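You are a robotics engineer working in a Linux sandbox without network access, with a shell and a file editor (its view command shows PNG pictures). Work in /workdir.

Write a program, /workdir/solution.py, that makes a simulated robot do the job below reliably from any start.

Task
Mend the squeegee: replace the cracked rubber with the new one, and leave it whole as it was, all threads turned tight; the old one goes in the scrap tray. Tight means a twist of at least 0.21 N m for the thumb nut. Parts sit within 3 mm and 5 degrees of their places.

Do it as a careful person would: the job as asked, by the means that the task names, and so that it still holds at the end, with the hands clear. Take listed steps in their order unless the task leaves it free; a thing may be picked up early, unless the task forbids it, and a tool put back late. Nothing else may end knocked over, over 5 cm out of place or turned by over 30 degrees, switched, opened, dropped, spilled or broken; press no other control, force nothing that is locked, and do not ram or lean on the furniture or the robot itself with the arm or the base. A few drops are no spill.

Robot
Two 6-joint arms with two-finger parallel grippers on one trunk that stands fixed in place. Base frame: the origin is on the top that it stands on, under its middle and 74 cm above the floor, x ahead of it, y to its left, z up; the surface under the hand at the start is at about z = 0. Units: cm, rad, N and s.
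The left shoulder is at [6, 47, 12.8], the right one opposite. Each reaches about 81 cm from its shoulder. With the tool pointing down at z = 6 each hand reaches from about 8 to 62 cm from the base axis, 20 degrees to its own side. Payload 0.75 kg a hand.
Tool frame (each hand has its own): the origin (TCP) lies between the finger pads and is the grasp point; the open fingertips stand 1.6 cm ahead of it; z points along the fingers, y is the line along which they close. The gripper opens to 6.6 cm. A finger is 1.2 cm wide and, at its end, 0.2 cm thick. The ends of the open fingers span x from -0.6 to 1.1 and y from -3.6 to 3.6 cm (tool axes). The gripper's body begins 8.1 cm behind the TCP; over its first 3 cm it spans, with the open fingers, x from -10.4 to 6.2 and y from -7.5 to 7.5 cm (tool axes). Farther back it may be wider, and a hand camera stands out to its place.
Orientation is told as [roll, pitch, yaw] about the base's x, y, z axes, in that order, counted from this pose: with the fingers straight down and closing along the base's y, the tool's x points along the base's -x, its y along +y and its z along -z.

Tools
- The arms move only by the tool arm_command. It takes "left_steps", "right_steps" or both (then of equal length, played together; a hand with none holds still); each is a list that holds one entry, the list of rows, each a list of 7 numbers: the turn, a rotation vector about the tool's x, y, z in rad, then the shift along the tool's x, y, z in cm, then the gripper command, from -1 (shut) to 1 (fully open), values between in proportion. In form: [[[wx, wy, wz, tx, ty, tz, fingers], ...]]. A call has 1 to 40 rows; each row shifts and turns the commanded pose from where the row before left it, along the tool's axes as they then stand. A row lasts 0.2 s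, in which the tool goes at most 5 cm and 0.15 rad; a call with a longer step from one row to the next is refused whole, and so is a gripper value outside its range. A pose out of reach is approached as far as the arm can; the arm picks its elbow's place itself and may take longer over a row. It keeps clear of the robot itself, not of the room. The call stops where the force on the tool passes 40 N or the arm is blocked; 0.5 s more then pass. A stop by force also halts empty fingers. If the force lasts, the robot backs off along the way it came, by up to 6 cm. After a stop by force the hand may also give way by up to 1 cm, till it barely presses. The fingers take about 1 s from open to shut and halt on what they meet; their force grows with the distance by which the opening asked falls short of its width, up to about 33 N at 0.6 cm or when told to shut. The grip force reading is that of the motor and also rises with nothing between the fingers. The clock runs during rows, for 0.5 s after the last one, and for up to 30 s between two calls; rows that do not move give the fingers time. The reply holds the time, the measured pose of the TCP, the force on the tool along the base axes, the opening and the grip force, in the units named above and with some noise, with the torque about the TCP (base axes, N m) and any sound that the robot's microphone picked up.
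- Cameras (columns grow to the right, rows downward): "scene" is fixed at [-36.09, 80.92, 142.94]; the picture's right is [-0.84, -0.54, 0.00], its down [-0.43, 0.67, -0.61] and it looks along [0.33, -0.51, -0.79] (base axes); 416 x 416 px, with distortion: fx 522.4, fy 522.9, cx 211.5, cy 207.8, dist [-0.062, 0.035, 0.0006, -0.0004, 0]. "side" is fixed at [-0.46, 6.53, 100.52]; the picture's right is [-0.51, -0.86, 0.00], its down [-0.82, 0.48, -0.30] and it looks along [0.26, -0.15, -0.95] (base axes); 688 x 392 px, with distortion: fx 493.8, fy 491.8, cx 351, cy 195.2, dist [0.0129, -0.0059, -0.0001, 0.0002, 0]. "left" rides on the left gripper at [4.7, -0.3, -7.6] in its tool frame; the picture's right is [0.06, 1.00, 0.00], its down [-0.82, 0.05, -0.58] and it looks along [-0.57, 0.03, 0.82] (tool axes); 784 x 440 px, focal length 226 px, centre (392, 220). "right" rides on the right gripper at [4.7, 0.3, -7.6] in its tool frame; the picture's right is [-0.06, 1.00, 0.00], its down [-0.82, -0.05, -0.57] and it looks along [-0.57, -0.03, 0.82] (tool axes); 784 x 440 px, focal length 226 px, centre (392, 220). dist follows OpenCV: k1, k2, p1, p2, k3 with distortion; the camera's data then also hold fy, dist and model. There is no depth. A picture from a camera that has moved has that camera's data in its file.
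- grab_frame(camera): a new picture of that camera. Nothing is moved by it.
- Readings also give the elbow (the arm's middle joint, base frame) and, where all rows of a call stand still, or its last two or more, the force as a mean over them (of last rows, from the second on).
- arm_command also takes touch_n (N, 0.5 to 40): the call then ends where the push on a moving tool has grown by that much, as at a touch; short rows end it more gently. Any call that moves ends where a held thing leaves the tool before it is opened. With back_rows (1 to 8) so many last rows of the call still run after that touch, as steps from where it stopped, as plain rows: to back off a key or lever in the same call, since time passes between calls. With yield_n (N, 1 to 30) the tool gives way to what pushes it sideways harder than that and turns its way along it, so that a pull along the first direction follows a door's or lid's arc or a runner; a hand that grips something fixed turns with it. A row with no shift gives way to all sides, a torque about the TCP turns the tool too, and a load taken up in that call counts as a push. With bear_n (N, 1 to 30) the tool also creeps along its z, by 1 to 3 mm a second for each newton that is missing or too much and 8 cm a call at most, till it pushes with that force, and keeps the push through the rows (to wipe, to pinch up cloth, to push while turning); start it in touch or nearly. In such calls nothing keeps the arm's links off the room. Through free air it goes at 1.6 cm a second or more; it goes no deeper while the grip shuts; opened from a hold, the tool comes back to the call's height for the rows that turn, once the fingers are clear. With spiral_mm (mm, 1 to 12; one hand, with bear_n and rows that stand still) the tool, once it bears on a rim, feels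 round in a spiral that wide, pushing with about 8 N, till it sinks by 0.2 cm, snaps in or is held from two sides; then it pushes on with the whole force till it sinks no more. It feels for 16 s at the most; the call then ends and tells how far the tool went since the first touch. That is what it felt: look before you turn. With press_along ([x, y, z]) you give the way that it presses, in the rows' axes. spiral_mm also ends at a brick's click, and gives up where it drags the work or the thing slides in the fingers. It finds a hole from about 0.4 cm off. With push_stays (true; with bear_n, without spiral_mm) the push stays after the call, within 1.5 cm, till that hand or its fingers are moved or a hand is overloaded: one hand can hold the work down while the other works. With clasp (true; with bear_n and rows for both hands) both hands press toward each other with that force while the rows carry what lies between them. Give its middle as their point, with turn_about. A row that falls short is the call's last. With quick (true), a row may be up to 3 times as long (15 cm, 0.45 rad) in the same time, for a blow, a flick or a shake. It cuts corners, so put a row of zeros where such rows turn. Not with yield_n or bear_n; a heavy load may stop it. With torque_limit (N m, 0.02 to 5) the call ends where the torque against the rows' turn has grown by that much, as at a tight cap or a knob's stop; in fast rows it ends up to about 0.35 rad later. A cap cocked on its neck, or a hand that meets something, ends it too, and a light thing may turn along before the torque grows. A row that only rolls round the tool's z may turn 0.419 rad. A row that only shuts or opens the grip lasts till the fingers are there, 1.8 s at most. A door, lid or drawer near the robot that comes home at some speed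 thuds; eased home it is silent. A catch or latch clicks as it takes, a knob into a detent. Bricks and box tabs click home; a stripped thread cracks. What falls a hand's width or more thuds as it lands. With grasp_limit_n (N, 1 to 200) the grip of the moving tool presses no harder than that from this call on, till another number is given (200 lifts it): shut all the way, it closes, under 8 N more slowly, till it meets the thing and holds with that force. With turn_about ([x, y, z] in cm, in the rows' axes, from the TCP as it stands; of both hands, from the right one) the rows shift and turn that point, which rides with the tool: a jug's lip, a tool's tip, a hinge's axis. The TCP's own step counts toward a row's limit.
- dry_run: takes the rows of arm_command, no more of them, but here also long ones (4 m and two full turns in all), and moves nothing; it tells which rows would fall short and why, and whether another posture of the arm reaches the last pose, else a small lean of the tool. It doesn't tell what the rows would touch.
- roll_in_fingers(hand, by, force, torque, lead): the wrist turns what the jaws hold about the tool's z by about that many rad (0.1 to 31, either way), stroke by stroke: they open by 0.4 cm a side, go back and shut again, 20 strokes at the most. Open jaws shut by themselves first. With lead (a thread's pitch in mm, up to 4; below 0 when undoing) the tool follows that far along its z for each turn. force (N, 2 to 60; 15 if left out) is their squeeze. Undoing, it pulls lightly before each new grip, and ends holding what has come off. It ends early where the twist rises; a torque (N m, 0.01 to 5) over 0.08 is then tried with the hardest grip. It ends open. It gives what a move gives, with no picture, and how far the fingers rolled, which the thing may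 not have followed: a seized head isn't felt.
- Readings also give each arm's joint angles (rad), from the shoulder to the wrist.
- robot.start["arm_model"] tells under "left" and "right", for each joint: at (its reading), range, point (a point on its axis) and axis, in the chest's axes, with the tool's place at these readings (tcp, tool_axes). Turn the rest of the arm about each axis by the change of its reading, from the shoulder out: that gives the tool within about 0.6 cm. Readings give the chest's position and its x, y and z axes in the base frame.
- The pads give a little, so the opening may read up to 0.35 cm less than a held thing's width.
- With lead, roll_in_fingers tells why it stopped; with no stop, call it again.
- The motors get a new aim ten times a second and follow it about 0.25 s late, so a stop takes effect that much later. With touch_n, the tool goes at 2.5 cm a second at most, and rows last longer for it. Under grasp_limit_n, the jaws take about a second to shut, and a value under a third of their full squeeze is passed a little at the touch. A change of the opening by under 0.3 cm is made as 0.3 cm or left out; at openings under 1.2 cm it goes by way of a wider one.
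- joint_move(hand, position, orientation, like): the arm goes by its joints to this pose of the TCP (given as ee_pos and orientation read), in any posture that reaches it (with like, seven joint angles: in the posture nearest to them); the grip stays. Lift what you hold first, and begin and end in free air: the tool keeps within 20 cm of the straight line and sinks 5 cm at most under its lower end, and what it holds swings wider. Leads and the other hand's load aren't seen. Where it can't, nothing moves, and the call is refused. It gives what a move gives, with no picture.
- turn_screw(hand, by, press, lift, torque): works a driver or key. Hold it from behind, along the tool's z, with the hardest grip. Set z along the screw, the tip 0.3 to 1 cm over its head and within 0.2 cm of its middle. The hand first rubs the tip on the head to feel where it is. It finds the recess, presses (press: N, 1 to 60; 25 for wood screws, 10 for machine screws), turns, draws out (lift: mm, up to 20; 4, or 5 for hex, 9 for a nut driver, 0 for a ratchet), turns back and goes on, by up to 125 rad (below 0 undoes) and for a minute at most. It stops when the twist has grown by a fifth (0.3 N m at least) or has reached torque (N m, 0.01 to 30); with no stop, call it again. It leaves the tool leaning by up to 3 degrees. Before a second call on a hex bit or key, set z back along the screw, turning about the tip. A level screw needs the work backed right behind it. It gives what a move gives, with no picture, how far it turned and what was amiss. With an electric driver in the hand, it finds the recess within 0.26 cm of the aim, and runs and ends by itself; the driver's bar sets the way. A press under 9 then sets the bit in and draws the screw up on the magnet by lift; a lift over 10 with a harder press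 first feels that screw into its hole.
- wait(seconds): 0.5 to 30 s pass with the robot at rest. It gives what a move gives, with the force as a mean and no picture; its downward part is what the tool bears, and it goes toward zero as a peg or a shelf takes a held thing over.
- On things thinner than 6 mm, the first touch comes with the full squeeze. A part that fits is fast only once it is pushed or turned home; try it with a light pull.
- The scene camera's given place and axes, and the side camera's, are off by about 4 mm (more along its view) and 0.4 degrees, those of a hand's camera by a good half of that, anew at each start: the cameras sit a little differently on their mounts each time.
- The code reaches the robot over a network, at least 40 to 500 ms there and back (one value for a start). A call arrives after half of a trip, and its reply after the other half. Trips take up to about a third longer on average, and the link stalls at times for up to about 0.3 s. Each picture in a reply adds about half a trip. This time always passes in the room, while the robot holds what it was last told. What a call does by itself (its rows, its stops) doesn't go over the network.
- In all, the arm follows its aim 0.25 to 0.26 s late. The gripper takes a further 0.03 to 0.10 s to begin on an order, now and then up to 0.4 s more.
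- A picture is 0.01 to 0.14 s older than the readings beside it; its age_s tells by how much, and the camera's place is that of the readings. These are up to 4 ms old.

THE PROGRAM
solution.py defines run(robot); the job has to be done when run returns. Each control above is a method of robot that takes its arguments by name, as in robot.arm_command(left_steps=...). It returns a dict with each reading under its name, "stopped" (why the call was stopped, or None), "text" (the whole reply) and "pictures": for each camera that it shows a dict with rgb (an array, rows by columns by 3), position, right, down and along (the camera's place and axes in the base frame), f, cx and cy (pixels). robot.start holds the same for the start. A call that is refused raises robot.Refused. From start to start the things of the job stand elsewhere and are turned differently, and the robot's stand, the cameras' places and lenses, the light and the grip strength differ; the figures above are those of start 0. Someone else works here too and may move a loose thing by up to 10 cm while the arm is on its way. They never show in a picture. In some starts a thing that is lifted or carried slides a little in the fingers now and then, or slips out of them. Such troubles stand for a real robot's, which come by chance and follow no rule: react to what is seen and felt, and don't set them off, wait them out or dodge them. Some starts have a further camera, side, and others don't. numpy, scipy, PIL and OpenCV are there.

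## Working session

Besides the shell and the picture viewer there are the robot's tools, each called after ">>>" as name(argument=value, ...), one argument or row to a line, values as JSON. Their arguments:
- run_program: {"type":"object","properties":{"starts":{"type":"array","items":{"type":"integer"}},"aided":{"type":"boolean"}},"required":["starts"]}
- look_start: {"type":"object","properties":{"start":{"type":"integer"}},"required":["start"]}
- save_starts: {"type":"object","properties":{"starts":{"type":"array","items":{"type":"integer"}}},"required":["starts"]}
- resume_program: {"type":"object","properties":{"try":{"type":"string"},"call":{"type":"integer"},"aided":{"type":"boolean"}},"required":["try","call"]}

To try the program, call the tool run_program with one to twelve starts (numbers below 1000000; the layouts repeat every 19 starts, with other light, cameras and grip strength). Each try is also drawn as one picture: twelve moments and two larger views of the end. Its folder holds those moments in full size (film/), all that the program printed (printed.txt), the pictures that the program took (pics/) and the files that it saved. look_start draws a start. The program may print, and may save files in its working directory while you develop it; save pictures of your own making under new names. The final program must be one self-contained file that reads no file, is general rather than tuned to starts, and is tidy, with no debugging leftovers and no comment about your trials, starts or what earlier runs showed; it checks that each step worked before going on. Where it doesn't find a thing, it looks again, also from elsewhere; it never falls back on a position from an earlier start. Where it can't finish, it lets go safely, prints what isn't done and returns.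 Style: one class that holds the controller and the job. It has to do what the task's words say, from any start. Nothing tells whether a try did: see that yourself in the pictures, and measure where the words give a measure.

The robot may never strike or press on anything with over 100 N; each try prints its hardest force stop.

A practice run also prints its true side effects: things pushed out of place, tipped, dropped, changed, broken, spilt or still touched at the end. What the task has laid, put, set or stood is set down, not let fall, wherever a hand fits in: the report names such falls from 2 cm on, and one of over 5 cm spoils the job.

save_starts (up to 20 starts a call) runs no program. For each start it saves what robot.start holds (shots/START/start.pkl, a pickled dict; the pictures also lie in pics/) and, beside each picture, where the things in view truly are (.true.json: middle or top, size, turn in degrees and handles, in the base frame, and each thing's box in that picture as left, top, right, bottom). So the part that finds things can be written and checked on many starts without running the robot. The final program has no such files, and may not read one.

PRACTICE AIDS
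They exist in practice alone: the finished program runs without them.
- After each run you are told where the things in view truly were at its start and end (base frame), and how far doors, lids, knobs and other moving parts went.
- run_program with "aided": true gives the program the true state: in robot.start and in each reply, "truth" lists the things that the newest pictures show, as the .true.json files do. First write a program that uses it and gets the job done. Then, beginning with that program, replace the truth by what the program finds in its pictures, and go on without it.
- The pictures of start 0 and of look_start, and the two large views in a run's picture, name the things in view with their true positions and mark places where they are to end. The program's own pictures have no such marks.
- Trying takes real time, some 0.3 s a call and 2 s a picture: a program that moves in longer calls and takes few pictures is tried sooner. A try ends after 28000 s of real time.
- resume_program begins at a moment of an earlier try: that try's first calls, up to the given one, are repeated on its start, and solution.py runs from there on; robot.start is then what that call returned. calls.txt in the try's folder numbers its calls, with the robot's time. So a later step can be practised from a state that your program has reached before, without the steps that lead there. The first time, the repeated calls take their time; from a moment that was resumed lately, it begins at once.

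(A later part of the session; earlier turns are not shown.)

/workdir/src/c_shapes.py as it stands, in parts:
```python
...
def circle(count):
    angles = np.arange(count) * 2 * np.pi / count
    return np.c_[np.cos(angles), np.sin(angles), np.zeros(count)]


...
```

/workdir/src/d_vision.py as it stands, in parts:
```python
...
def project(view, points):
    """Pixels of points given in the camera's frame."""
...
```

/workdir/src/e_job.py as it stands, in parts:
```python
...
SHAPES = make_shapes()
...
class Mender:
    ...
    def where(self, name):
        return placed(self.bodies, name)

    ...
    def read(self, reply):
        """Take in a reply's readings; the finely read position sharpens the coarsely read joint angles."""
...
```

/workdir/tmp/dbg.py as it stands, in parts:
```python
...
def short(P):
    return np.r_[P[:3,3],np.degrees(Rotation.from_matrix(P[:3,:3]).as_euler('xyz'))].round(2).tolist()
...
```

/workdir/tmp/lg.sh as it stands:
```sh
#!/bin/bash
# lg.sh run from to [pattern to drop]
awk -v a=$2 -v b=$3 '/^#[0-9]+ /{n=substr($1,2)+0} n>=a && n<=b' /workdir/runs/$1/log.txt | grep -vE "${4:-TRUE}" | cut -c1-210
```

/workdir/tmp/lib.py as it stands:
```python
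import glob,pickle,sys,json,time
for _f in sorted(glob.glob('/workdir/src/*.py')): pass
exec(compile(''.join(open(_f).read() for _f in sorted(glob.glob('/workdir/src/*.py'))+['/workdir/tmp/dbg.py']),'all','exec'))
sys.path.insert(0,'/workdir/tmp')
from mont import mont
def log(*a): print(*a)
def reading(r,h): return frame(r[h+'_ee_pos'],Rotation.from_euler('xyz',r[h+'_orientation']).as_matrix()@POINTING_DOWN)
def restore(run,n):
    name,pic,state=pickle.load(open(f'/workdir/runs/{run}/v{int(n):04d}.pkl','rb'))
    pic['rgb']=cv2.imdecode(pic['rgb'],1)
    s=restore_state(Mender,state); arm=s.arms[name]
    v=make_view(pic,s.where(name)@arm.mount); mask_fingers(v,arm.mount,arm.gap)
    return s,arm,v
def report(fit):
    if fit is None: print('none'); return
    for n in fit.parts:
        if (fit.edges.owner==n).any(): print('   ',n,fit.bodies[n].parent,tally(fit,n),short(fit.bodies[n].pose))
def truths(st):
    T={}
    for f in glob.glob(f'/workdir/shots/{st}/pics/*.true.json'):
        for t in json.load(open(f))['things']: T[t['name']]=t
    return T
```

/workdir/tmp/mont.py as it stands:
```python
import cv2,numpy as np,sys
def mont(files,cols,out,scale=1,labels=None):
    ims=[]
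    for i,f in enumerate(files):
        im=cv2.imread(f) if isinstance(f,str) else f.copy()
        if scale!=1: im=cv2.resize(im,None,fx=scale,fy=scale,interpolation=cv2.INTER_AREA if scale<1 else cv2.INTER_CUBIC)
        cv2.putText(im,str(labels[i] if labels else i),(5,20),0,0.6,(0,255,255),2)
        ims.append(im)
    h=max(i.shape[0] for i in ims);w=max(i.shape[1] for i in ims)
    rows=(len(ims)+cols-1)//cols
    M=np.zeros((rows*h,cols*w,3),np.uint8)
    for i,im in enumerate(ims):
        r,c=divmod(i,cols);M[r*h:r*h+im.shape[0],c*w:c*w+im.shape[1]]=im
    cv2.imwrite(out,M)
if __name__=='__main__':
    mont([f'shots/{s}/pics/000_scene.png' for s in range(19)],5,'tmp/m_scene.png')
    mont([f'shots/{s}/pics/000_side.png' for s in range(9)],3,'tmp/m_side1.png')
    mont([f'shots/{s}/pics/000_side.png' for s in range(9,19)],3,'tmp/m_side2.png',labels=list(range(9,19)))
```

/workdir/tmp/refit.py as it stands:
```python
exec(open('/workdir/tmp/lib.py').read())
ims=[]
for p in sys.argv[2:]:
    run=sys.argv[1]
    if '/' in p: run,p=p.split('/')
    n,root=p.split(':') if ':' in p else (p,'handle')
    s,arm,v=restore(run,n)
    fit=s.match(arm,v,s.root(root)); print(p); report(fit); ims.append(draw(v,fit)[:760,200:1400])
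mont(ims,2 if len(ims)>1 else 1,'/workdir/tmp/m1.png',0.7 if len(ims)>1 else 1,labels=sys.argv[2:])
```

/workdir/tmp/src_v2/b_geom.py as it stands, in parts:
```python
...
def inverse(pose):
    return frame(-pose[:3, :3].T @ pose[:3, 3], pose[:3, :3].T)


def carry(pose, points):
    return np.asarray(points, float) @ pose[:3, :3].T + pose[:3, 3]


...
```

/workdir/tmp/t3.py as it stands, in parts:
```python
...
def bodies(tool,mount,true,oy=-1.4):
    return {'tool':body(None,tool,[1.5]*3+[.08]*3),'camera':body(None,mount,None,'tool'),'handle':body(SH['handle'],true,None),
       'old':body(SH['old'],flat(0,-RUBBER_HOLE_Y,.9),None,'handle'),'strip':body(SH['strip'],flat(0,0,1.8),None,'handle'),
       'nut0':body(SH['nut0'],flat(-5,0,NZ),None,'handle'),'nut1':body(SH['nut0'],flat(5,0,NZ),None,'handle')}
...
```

View /workdir/tmp/m1.png

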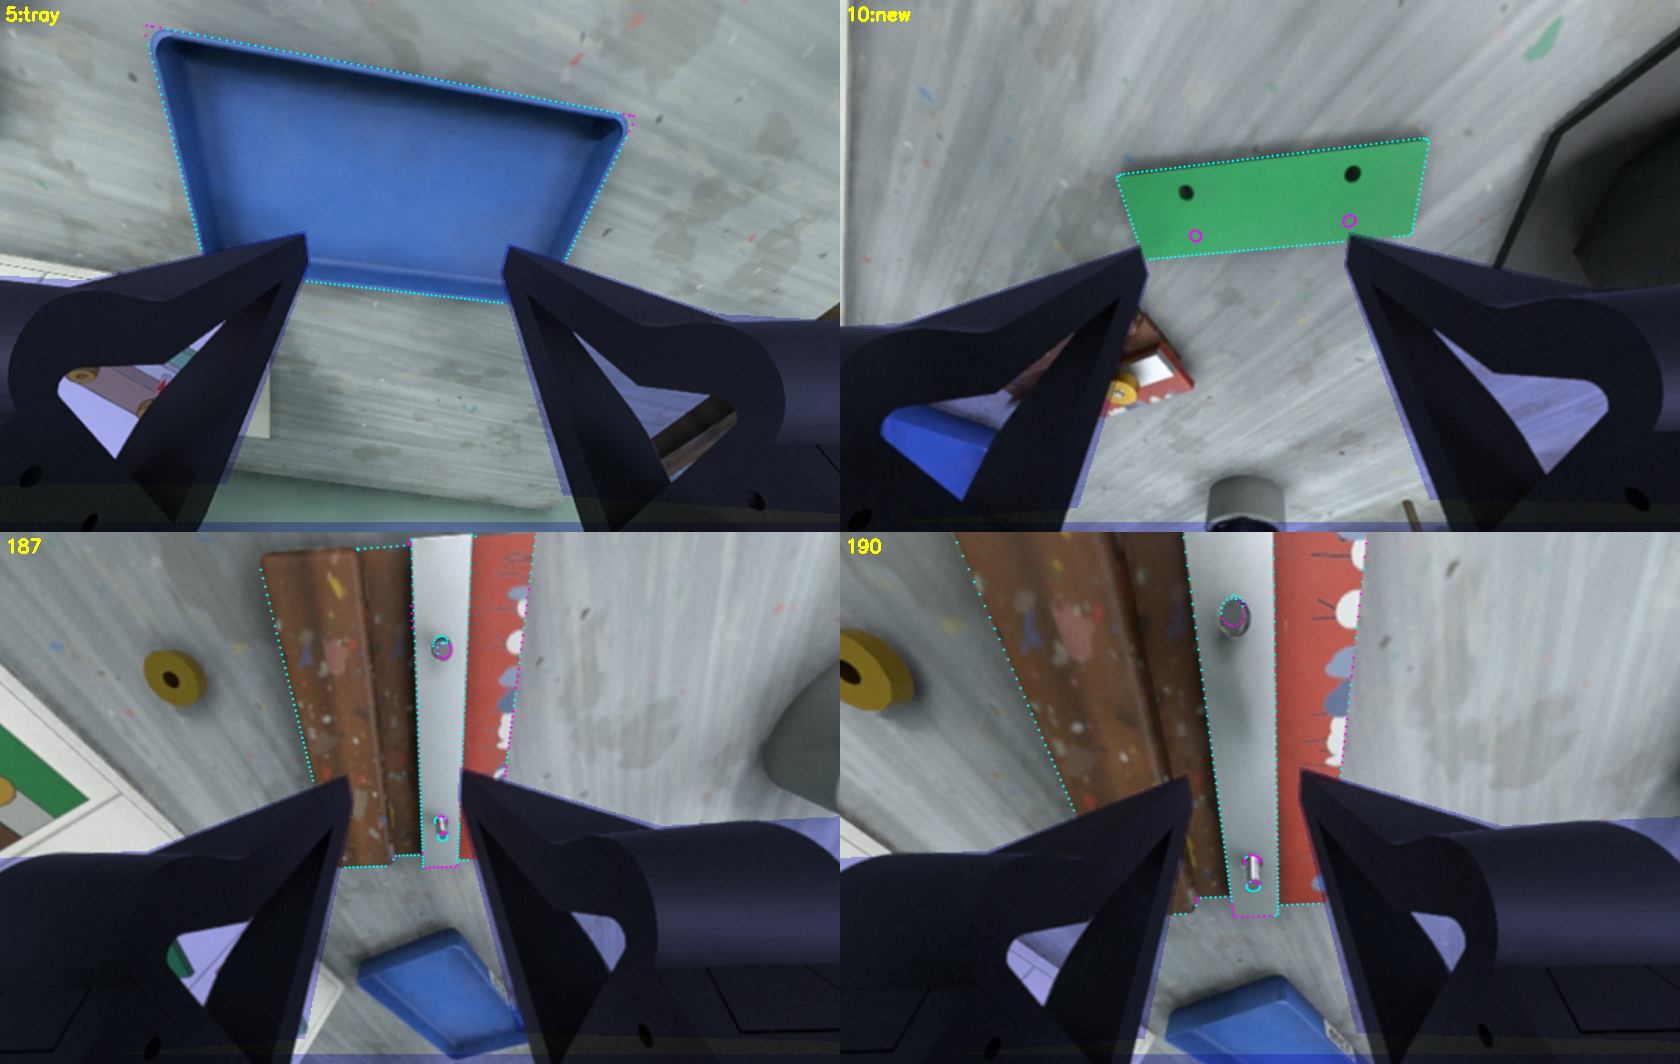

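```bash
cd /workdir && python tmp/refit.py 015_start9 176:strip 187:strip 229:tray 237:tray 253 256 258 260 ; tmp/lg.sh 015_start9 249 262 'TRUE (thumb|scrap|cracked|clamp)'
```

```text
176:strip
    strip right 83/83+28/48 [0.03, 0.0, 1.96, 179.69, -0.02, 0.16]
187:strip
    strip None 106/106+30/48 [30.21, -23.68, 0.0, 0.0, 0.0, -128.79]
229:tray
    old left 47/87+40/58 [-0.1, 0.04, 2.24, -179.48, -0.93, -0.32]
    tray None 23/25+51/57 [30.13, 16.8, -0.0, -0.05, 0.01, 152.94]
237:tray
    tray None 92/94+36/38 [30.15, 16.75, -0.0, -0.04, -0.03, 153.17]
253
    handle None 26/27+73/102 [19.78, -9.72, -0.0, -0.12, 0.06, -83.3]
    new right 84/86+29/58 [-0.32, -0.02, 2.18, 179.82, -0.69, -0.07]
256
    handle None 31/31+10/10 [19.78, -9.74, -0.0, -0.12, 0.06, -83.42]
    new right 88/88+30/58 [-0.41, -0.02, 2.19, 179.76, -0.39, -0.07]
258
    handle None 29/30+10/10 [19.77, -9.74, -0.0, -0.12, 0.06, -83.45]
    new right 88/88+30/58 [-0.42, -0.02, 2.19, 179.79, -0.36, -0.06]
260
    handle None 28/29+10/10 [19.79, -9.76, -0.0, -0.11, 0.06, -83.55]
    new right 88/88+30/58 [-0.4, -0.02, 2.18, 179.83, -0.42, -0.06]
#249 grab right
      TRUE squeegee handle [22.6, -9.4, 2.2] -83.0 0 [0.0, 4.3]
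      TRUE new rubber [39.4, -5.2, 5.2] 129.0 0 [4.7, 5.7]
   fit right  {'new': '59/85+35/58'} tool [ 0.  0.  0. -0.  0.  0.]
       new right [-0.03, -0.02, 2.13, -179.69, -1.6, 0.21]
== slip_on right new @249
== peek right new handle .. @249
#250 t=445.1 r 6  pos [39.65, -5.54, 8.46] q6 1.782 F [-3.0, -3.7, -4.3] Tz -0.03 gap 5.22 32.3   
     to [39.95 -5.36  8.7 ] miss [ 0.7 -1.3  0.5] mm [4. 3. 2.]
#251 t=453.0 r 36  pos [15.05, -14.73, 9.2] q6 -0.367 F [0.6, -0.3, -1.6] Tz 0.04 gap 5.22 32.6   
     to [ 14.84 -14.37   9.09] miss [ 0.5 -0.6 -2.7] mm [ 19. -10.   1.]
#252 grab right
      TRUE squeegee handle [22.6, -9.4, 2.2] -83.0 0 [0.0, 4.3]
      TRUE new rubber [14.5, -14.6, 7.9] -83.0 1 [7.4, 8.5]
   fit right  {'new': '63/86+36/58'} tool [ 0.  0.  0.  0. -0.  0.]
       new right [-0.05, -0.03, 2.12, -179.77, -1.46, 0.16]
== sight right handle @252
#253 grab right
      TRUE squeegee handle [22.6, -9.4, 2.2] -83.0 0 [0.0, 4.3]
      TRUE new rubber [14.5, -14.6, 7.9] -83.0 1 [7.4, 8.5]
   fit handle  {'handle': '26/27+73/102', 'new': '84/86+29/58'} tool [-0.    0.01  0.   -0.   -0.    0.  ]
   fit handle guess {'handle': '26/27+73/102', 'new': '84/86+29/58'} tool [-0.    0.01  0.   -0.   -0.    0.  ]
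   fit handle guess {'handle': '10/29+7/50', 'new': '84/85+35/58'} tool [ 0.01 -0.12  0.01 -0.    0.   -0.  ]
       handle None [19.78, -9.72, -0.0, -0.12, 0.06, -83.3]
       new right [-0.32, -0.02, 2.18, 179.82, -0.69, -0.07] on handle [3.78, -5.36, 7.17, 0.49, -0.23, -0.02]
   -> True
#254 t=456.1 r 6  pos [18.48, -10.54, 8.46] q6 -0.433 F [1.3, 0.8, -1.7] Tz 0.01 gap 5.22 32.1   
     to [ 18.41 -10.18   8.7 ] miss [0.3 0.1 0.8] mm [ 5.  1. -2.]
#255 t=457.8 r 5  pos [18.45, -10.61, 7.08] q6 -0.433 F [0.8, -0.3, -2.6] Tz -0.02 gap 5.22 32.3   
     to [ 18.41 -10.18   7.3 ] miss [1.  0.4 0.7] mm [ 2.  7. -2.]
#256 grab right
      TRUE squeegee handle [22.6, -9.4, 2.2] -83.0 0 [0.0, 4.3]
      TRUE new rubber [18.0, -10.5, 5.8] -83.0 1 [5.3, 6.4]
   fit handle  {'handle': '31/31+10/10', 'new': '88/88+30/58'} tool [-0.01  0.   -0.01  0.    0.   -0.  ]
       handle None [19.78, -9.74, -0.0, -0.12, 0.06, -83.42]
       new right [-0.41, -0.02, 2.19, 179.76, -0.39, -0.07] on handle [0.0, -1.43, 5.05, 0.1, -0.77, 0.25]
#257 t=459.9 r 5  pos [18.49, -10.66, 6.64] q6 -0.438 F [0.9, 1.0, -1.3] Tz 0.0 gap 5.22 32.2   
     to [ 18.42 -10.29   6.81] miss [ 0.3 -0.1 -0. ] mm [ 3.  2. -4.]
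#258 grab right
      TRUE squeegee handle [22.6, -9.4, 2.2] -83.0 0 [0.0, 4.3]
      TRUE new rubber [18.1, -10.5, 5.4] -83.0 0 [4.9, 5.9]
   fit handle  {'handle': '29/30+10/10', 'new': '88/88+30/58'} tool [ 0.01 -0.01  0.01 -0.    0.   -0.  ]
       handle None [19.77, -9.74, -0.0, -0.12, 0.06, -83.45]
       new right [-0.42, -0.02, 2.19, 179.79, -0.36, -0.06] on handle [0.03, -1.37, 4.61, 0.17, -0.18, 0.25]
#259 t=462.6 r 8  pos [18.5, -10.71, 6.03] q6 -0.431 F [0.2, -0.3, -2.1] Tz -0.02 gap 5.22 32.4   
     to [ 18.42 -10.3    5.96] miss [ 0.8 -0.3 -2.3] mm [4. 1. 3.]
#260 grab right
      TRUE squeegee handle [22.6, -9.4, 2.2] -83.0 0 [0.0, 4.3]
      TRUE new rubber [18.0, -10.5, 4.8] -83.0 0 [4.3, 5.2]
   fit handle  {'handle': '28/29+10/10', 'new': '88/88+30/58'} tool [-0.    0.01  0.01 -0.    0.   -0.  ]
       handle None [19.79, -9.76, -0.0, -0.11, 0.06, -83.55]
       new right [-0.4, -0.02, 2.18, 179.83, -0.42, -0.06] on handle [0.07, -1.38, 3.99, 0.25, -0.01, -0.08]
#261 t=465.9 r 11  pos [18.28, -10.64, 3.12] q6 -0.424 F [0.7, 2.1, 0.4] Tz -0.01 gap 0.84 31.7 STOP stopped in row 11 (right hand): the held thing left the tool; the commanded pose is now the measured one ['st
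!! TROUBLE in slip_on the right arm was stopped (stopped in row 11 (right hand): the held thing left the tool; the commanded pose is now the measured one)
== recover @261
#262 t=467.5 r 3  pos [18.32, -10.65, 3.13] q6 -0.424 F [-0.1, -0.9, 0.2] Tz 0.02 gap 1.98 0.1   
```

View /workdir/tmp/m1.png

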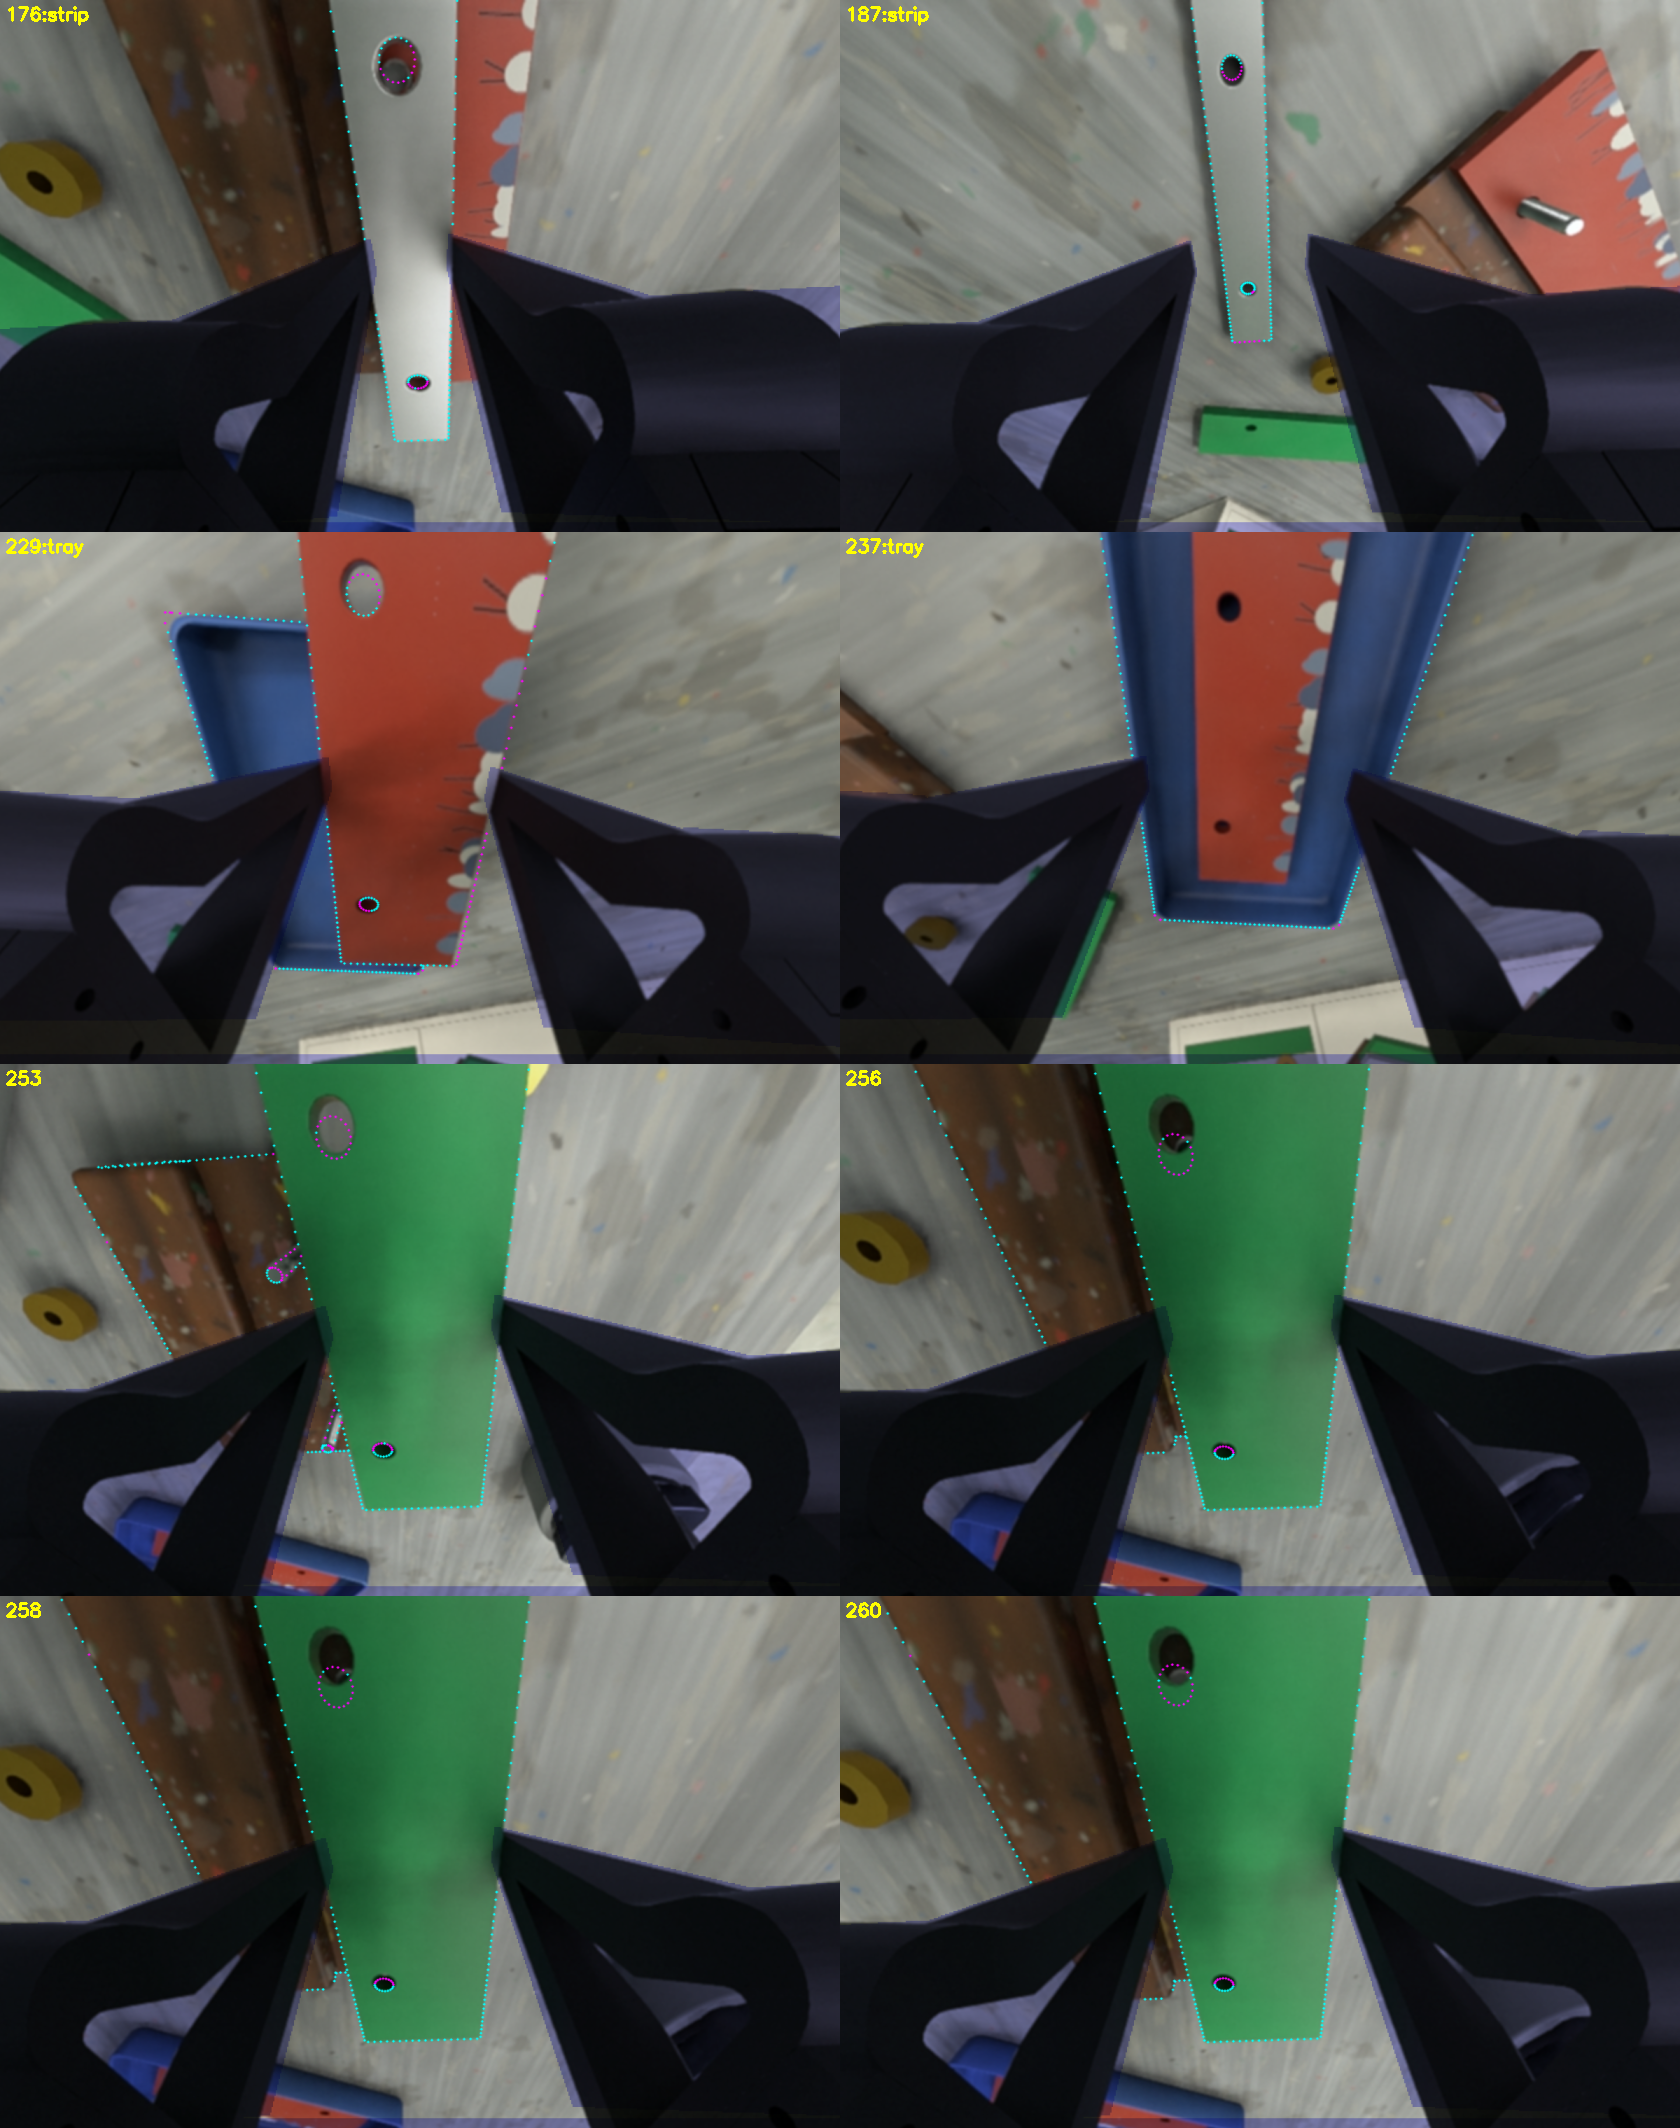

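```bash
cd /workdir && cat > tmp/rect.py <<'E'
exec(open('/workdir/tmp/lib.py').read())
def rect(v,P,z,x0,x1,y0,y1,S=100,grid=0.5):
    g=np.stack(np.meshgrid(np.arange(x0,x1,1/S),np.arange(y1,y0,-1/S),[z]),-1)[:,:,0]
    px=project(v,carry(inverse(v.pose)@P,g)).astype(np.float32)
    im=np.clip(cv2.remap(v.rgb,px[...,0],px[...,1],cv2.INTER_CUBIC)*1.3,0,255).astype(np.uint8)[...,::-1].copy()
    for x in np.arange(np.ceil(x0/grid)*grid,x1,grid):
        for y in np.arange(np.ceil(y0/grid)*grid,y1,grid):
            cv2.circle(im,(int(round((x-x0)*S)),int(round((y1-y)*S))),2 if x%1==0 and y%1==0 else 1,(0,255,255),-1)
    return im
if __name__=='__main__':
    ims=[]
    for n,name in ((246,'new'),(249,'new'),(258,'new'),(225,'old'),(176,'strip'),(187,'strip')):
        s,arm,v=restore('015_start9',n); P=s.where(name)
        if n==258: P=s.where(arm.name)@restore('015_start9',249)[0].bodies[name].pose
        print(n,name,short(inverse(s.where(arm.name))@P))
        ims.append(rect(v,P,SHAPES[name].top,-9.6,9.6,-3.2,3.2,45))
    mont(ims,2,'tmp/m1.png')
E
python tmp/rect.py; tmp/lg.sh 015_start9 241 249 'TRUE (thumb|scrap|cracked|clamp|squ)' | cut -c1-140
```

```text
246 new [0.01, 0.0, 1.84, 179.89, -0.23, -0.05]
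249 new [-0.01, 0.01, 1.89, -179.91, -0.16, -0.08]
258 new [-0.01, 0.01, 1.89, -179.91, -0.16, -0.08]
225 old [0.08, 0.08, 1.98, 179.96, -0.1, 0.07]
176 strip [0.06, 0.03, 1.96, 179.72, -0.01, 0.22]
187 strip [0.2, -0.32, 8.79, -178.73, 0.17, -0.06]
#241 grab right
      TRUE new rubber [39.5, -5.2, 0.5] 129.0 0 [0.0, 0.9]
   fit new  {'new': '120/120+75/76'} tool [-0.01  0.04 -0.04 -0.   -0.    0.  ]
   fit new guess {'new': '120/120+75/76'} tool [-0.01  0.01 -0.04 -0.   -0.    0.  ]
   fit new guess {'new': '120/120+75/76'} tool [-0.01  0.01 -0.04 -0.   -0.    0.  ]
       new None [39.94, -5.42, -0.0, -0.01, 0.01, 128.65]
   -> True
#242 t=432.4 r 6  pos [39.62, -5.47, 8.56] q6 1.78 F [-7.2, -7.6, -4.4] Tz -0.01 gap 6.6 0.0   
     to [39.94 -5.42  8.7 ] miss [ 1.7 -0.6 -0. ] mm [ 3.  6. -2.]
#243 t=434.6 r 7  pos [39.74, -5.51, 5.31] q6 1.78 F [4.1, 4.8, 0.6] Tz 0.01 gap 6.6 0.0   
     to [39.94 -5.42  5.39] miss [ 0.6  0.3 -0.6] mm [ 1.  2. -2.]
#244 grab right
      TRUE new rubber [39.5, -5.2, 0.5] 129.0 0 [0.0, 0.9]
   fit new  {'new': '104/104+40/58'} tool [ 0.03 -0.01 -0.03 -0.   -0.   -0.  ]
       new None [39.98, -5.42, -0.0, -0.0, -0.0, 128.72]
#245 t=437.1 r 7  pos [39.8, -5.61, 1.7] q6 1.778 F [6.0, 7.2, -0.3] Tz -0.01 gap 6.6 0.0   
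     to [39.98 -5.42  1.89] miss [ 0.  -0.1  0.4] mm [2. 3. 1.]
#246 grab right
      TRUE new rubber [39.5, -5.2, 0.5] 129.0 0 [0.0, 0.9]
   fit new  {'new': '99/99+38/58'} tool [-0.    0.   -0.06 -0.   -0.   -0.  ]
       new None [40.0, -5.42, -0.0, 0.01, -0.01, 128.76]
#247 t=439.6 r 3  pos [39.8, -5.6, 1.69] q6 1.778 F [7.3, 8.1, 1.3] Tz 0.01 gap 5.22 32.5   
#248 t=442.7 r 12  pos [39.78, -5.52, 6.53] q6 1.78 F [8.7, 11.0, 0.2] Tz 0.0 gap 5.22 31.9   
     to [39.99 -5.43  7.21] miss [ 0.8 -0.   4.7] mm [8. 3. 2.]
#249 grab right
      TRUE new rubber [39.4, -5.2, 5.2] 129.0 0 [4.7, 5.7]
   fit right  {'new': '59/85+35/58'} tool [ 0.  0.  0. -0.  0.  0.]
       new right [-0.03, -0.02, 2.13, -179.69, -1.6, 0.21]
== slip_on right new @249
== peek right new handle .. @249
```

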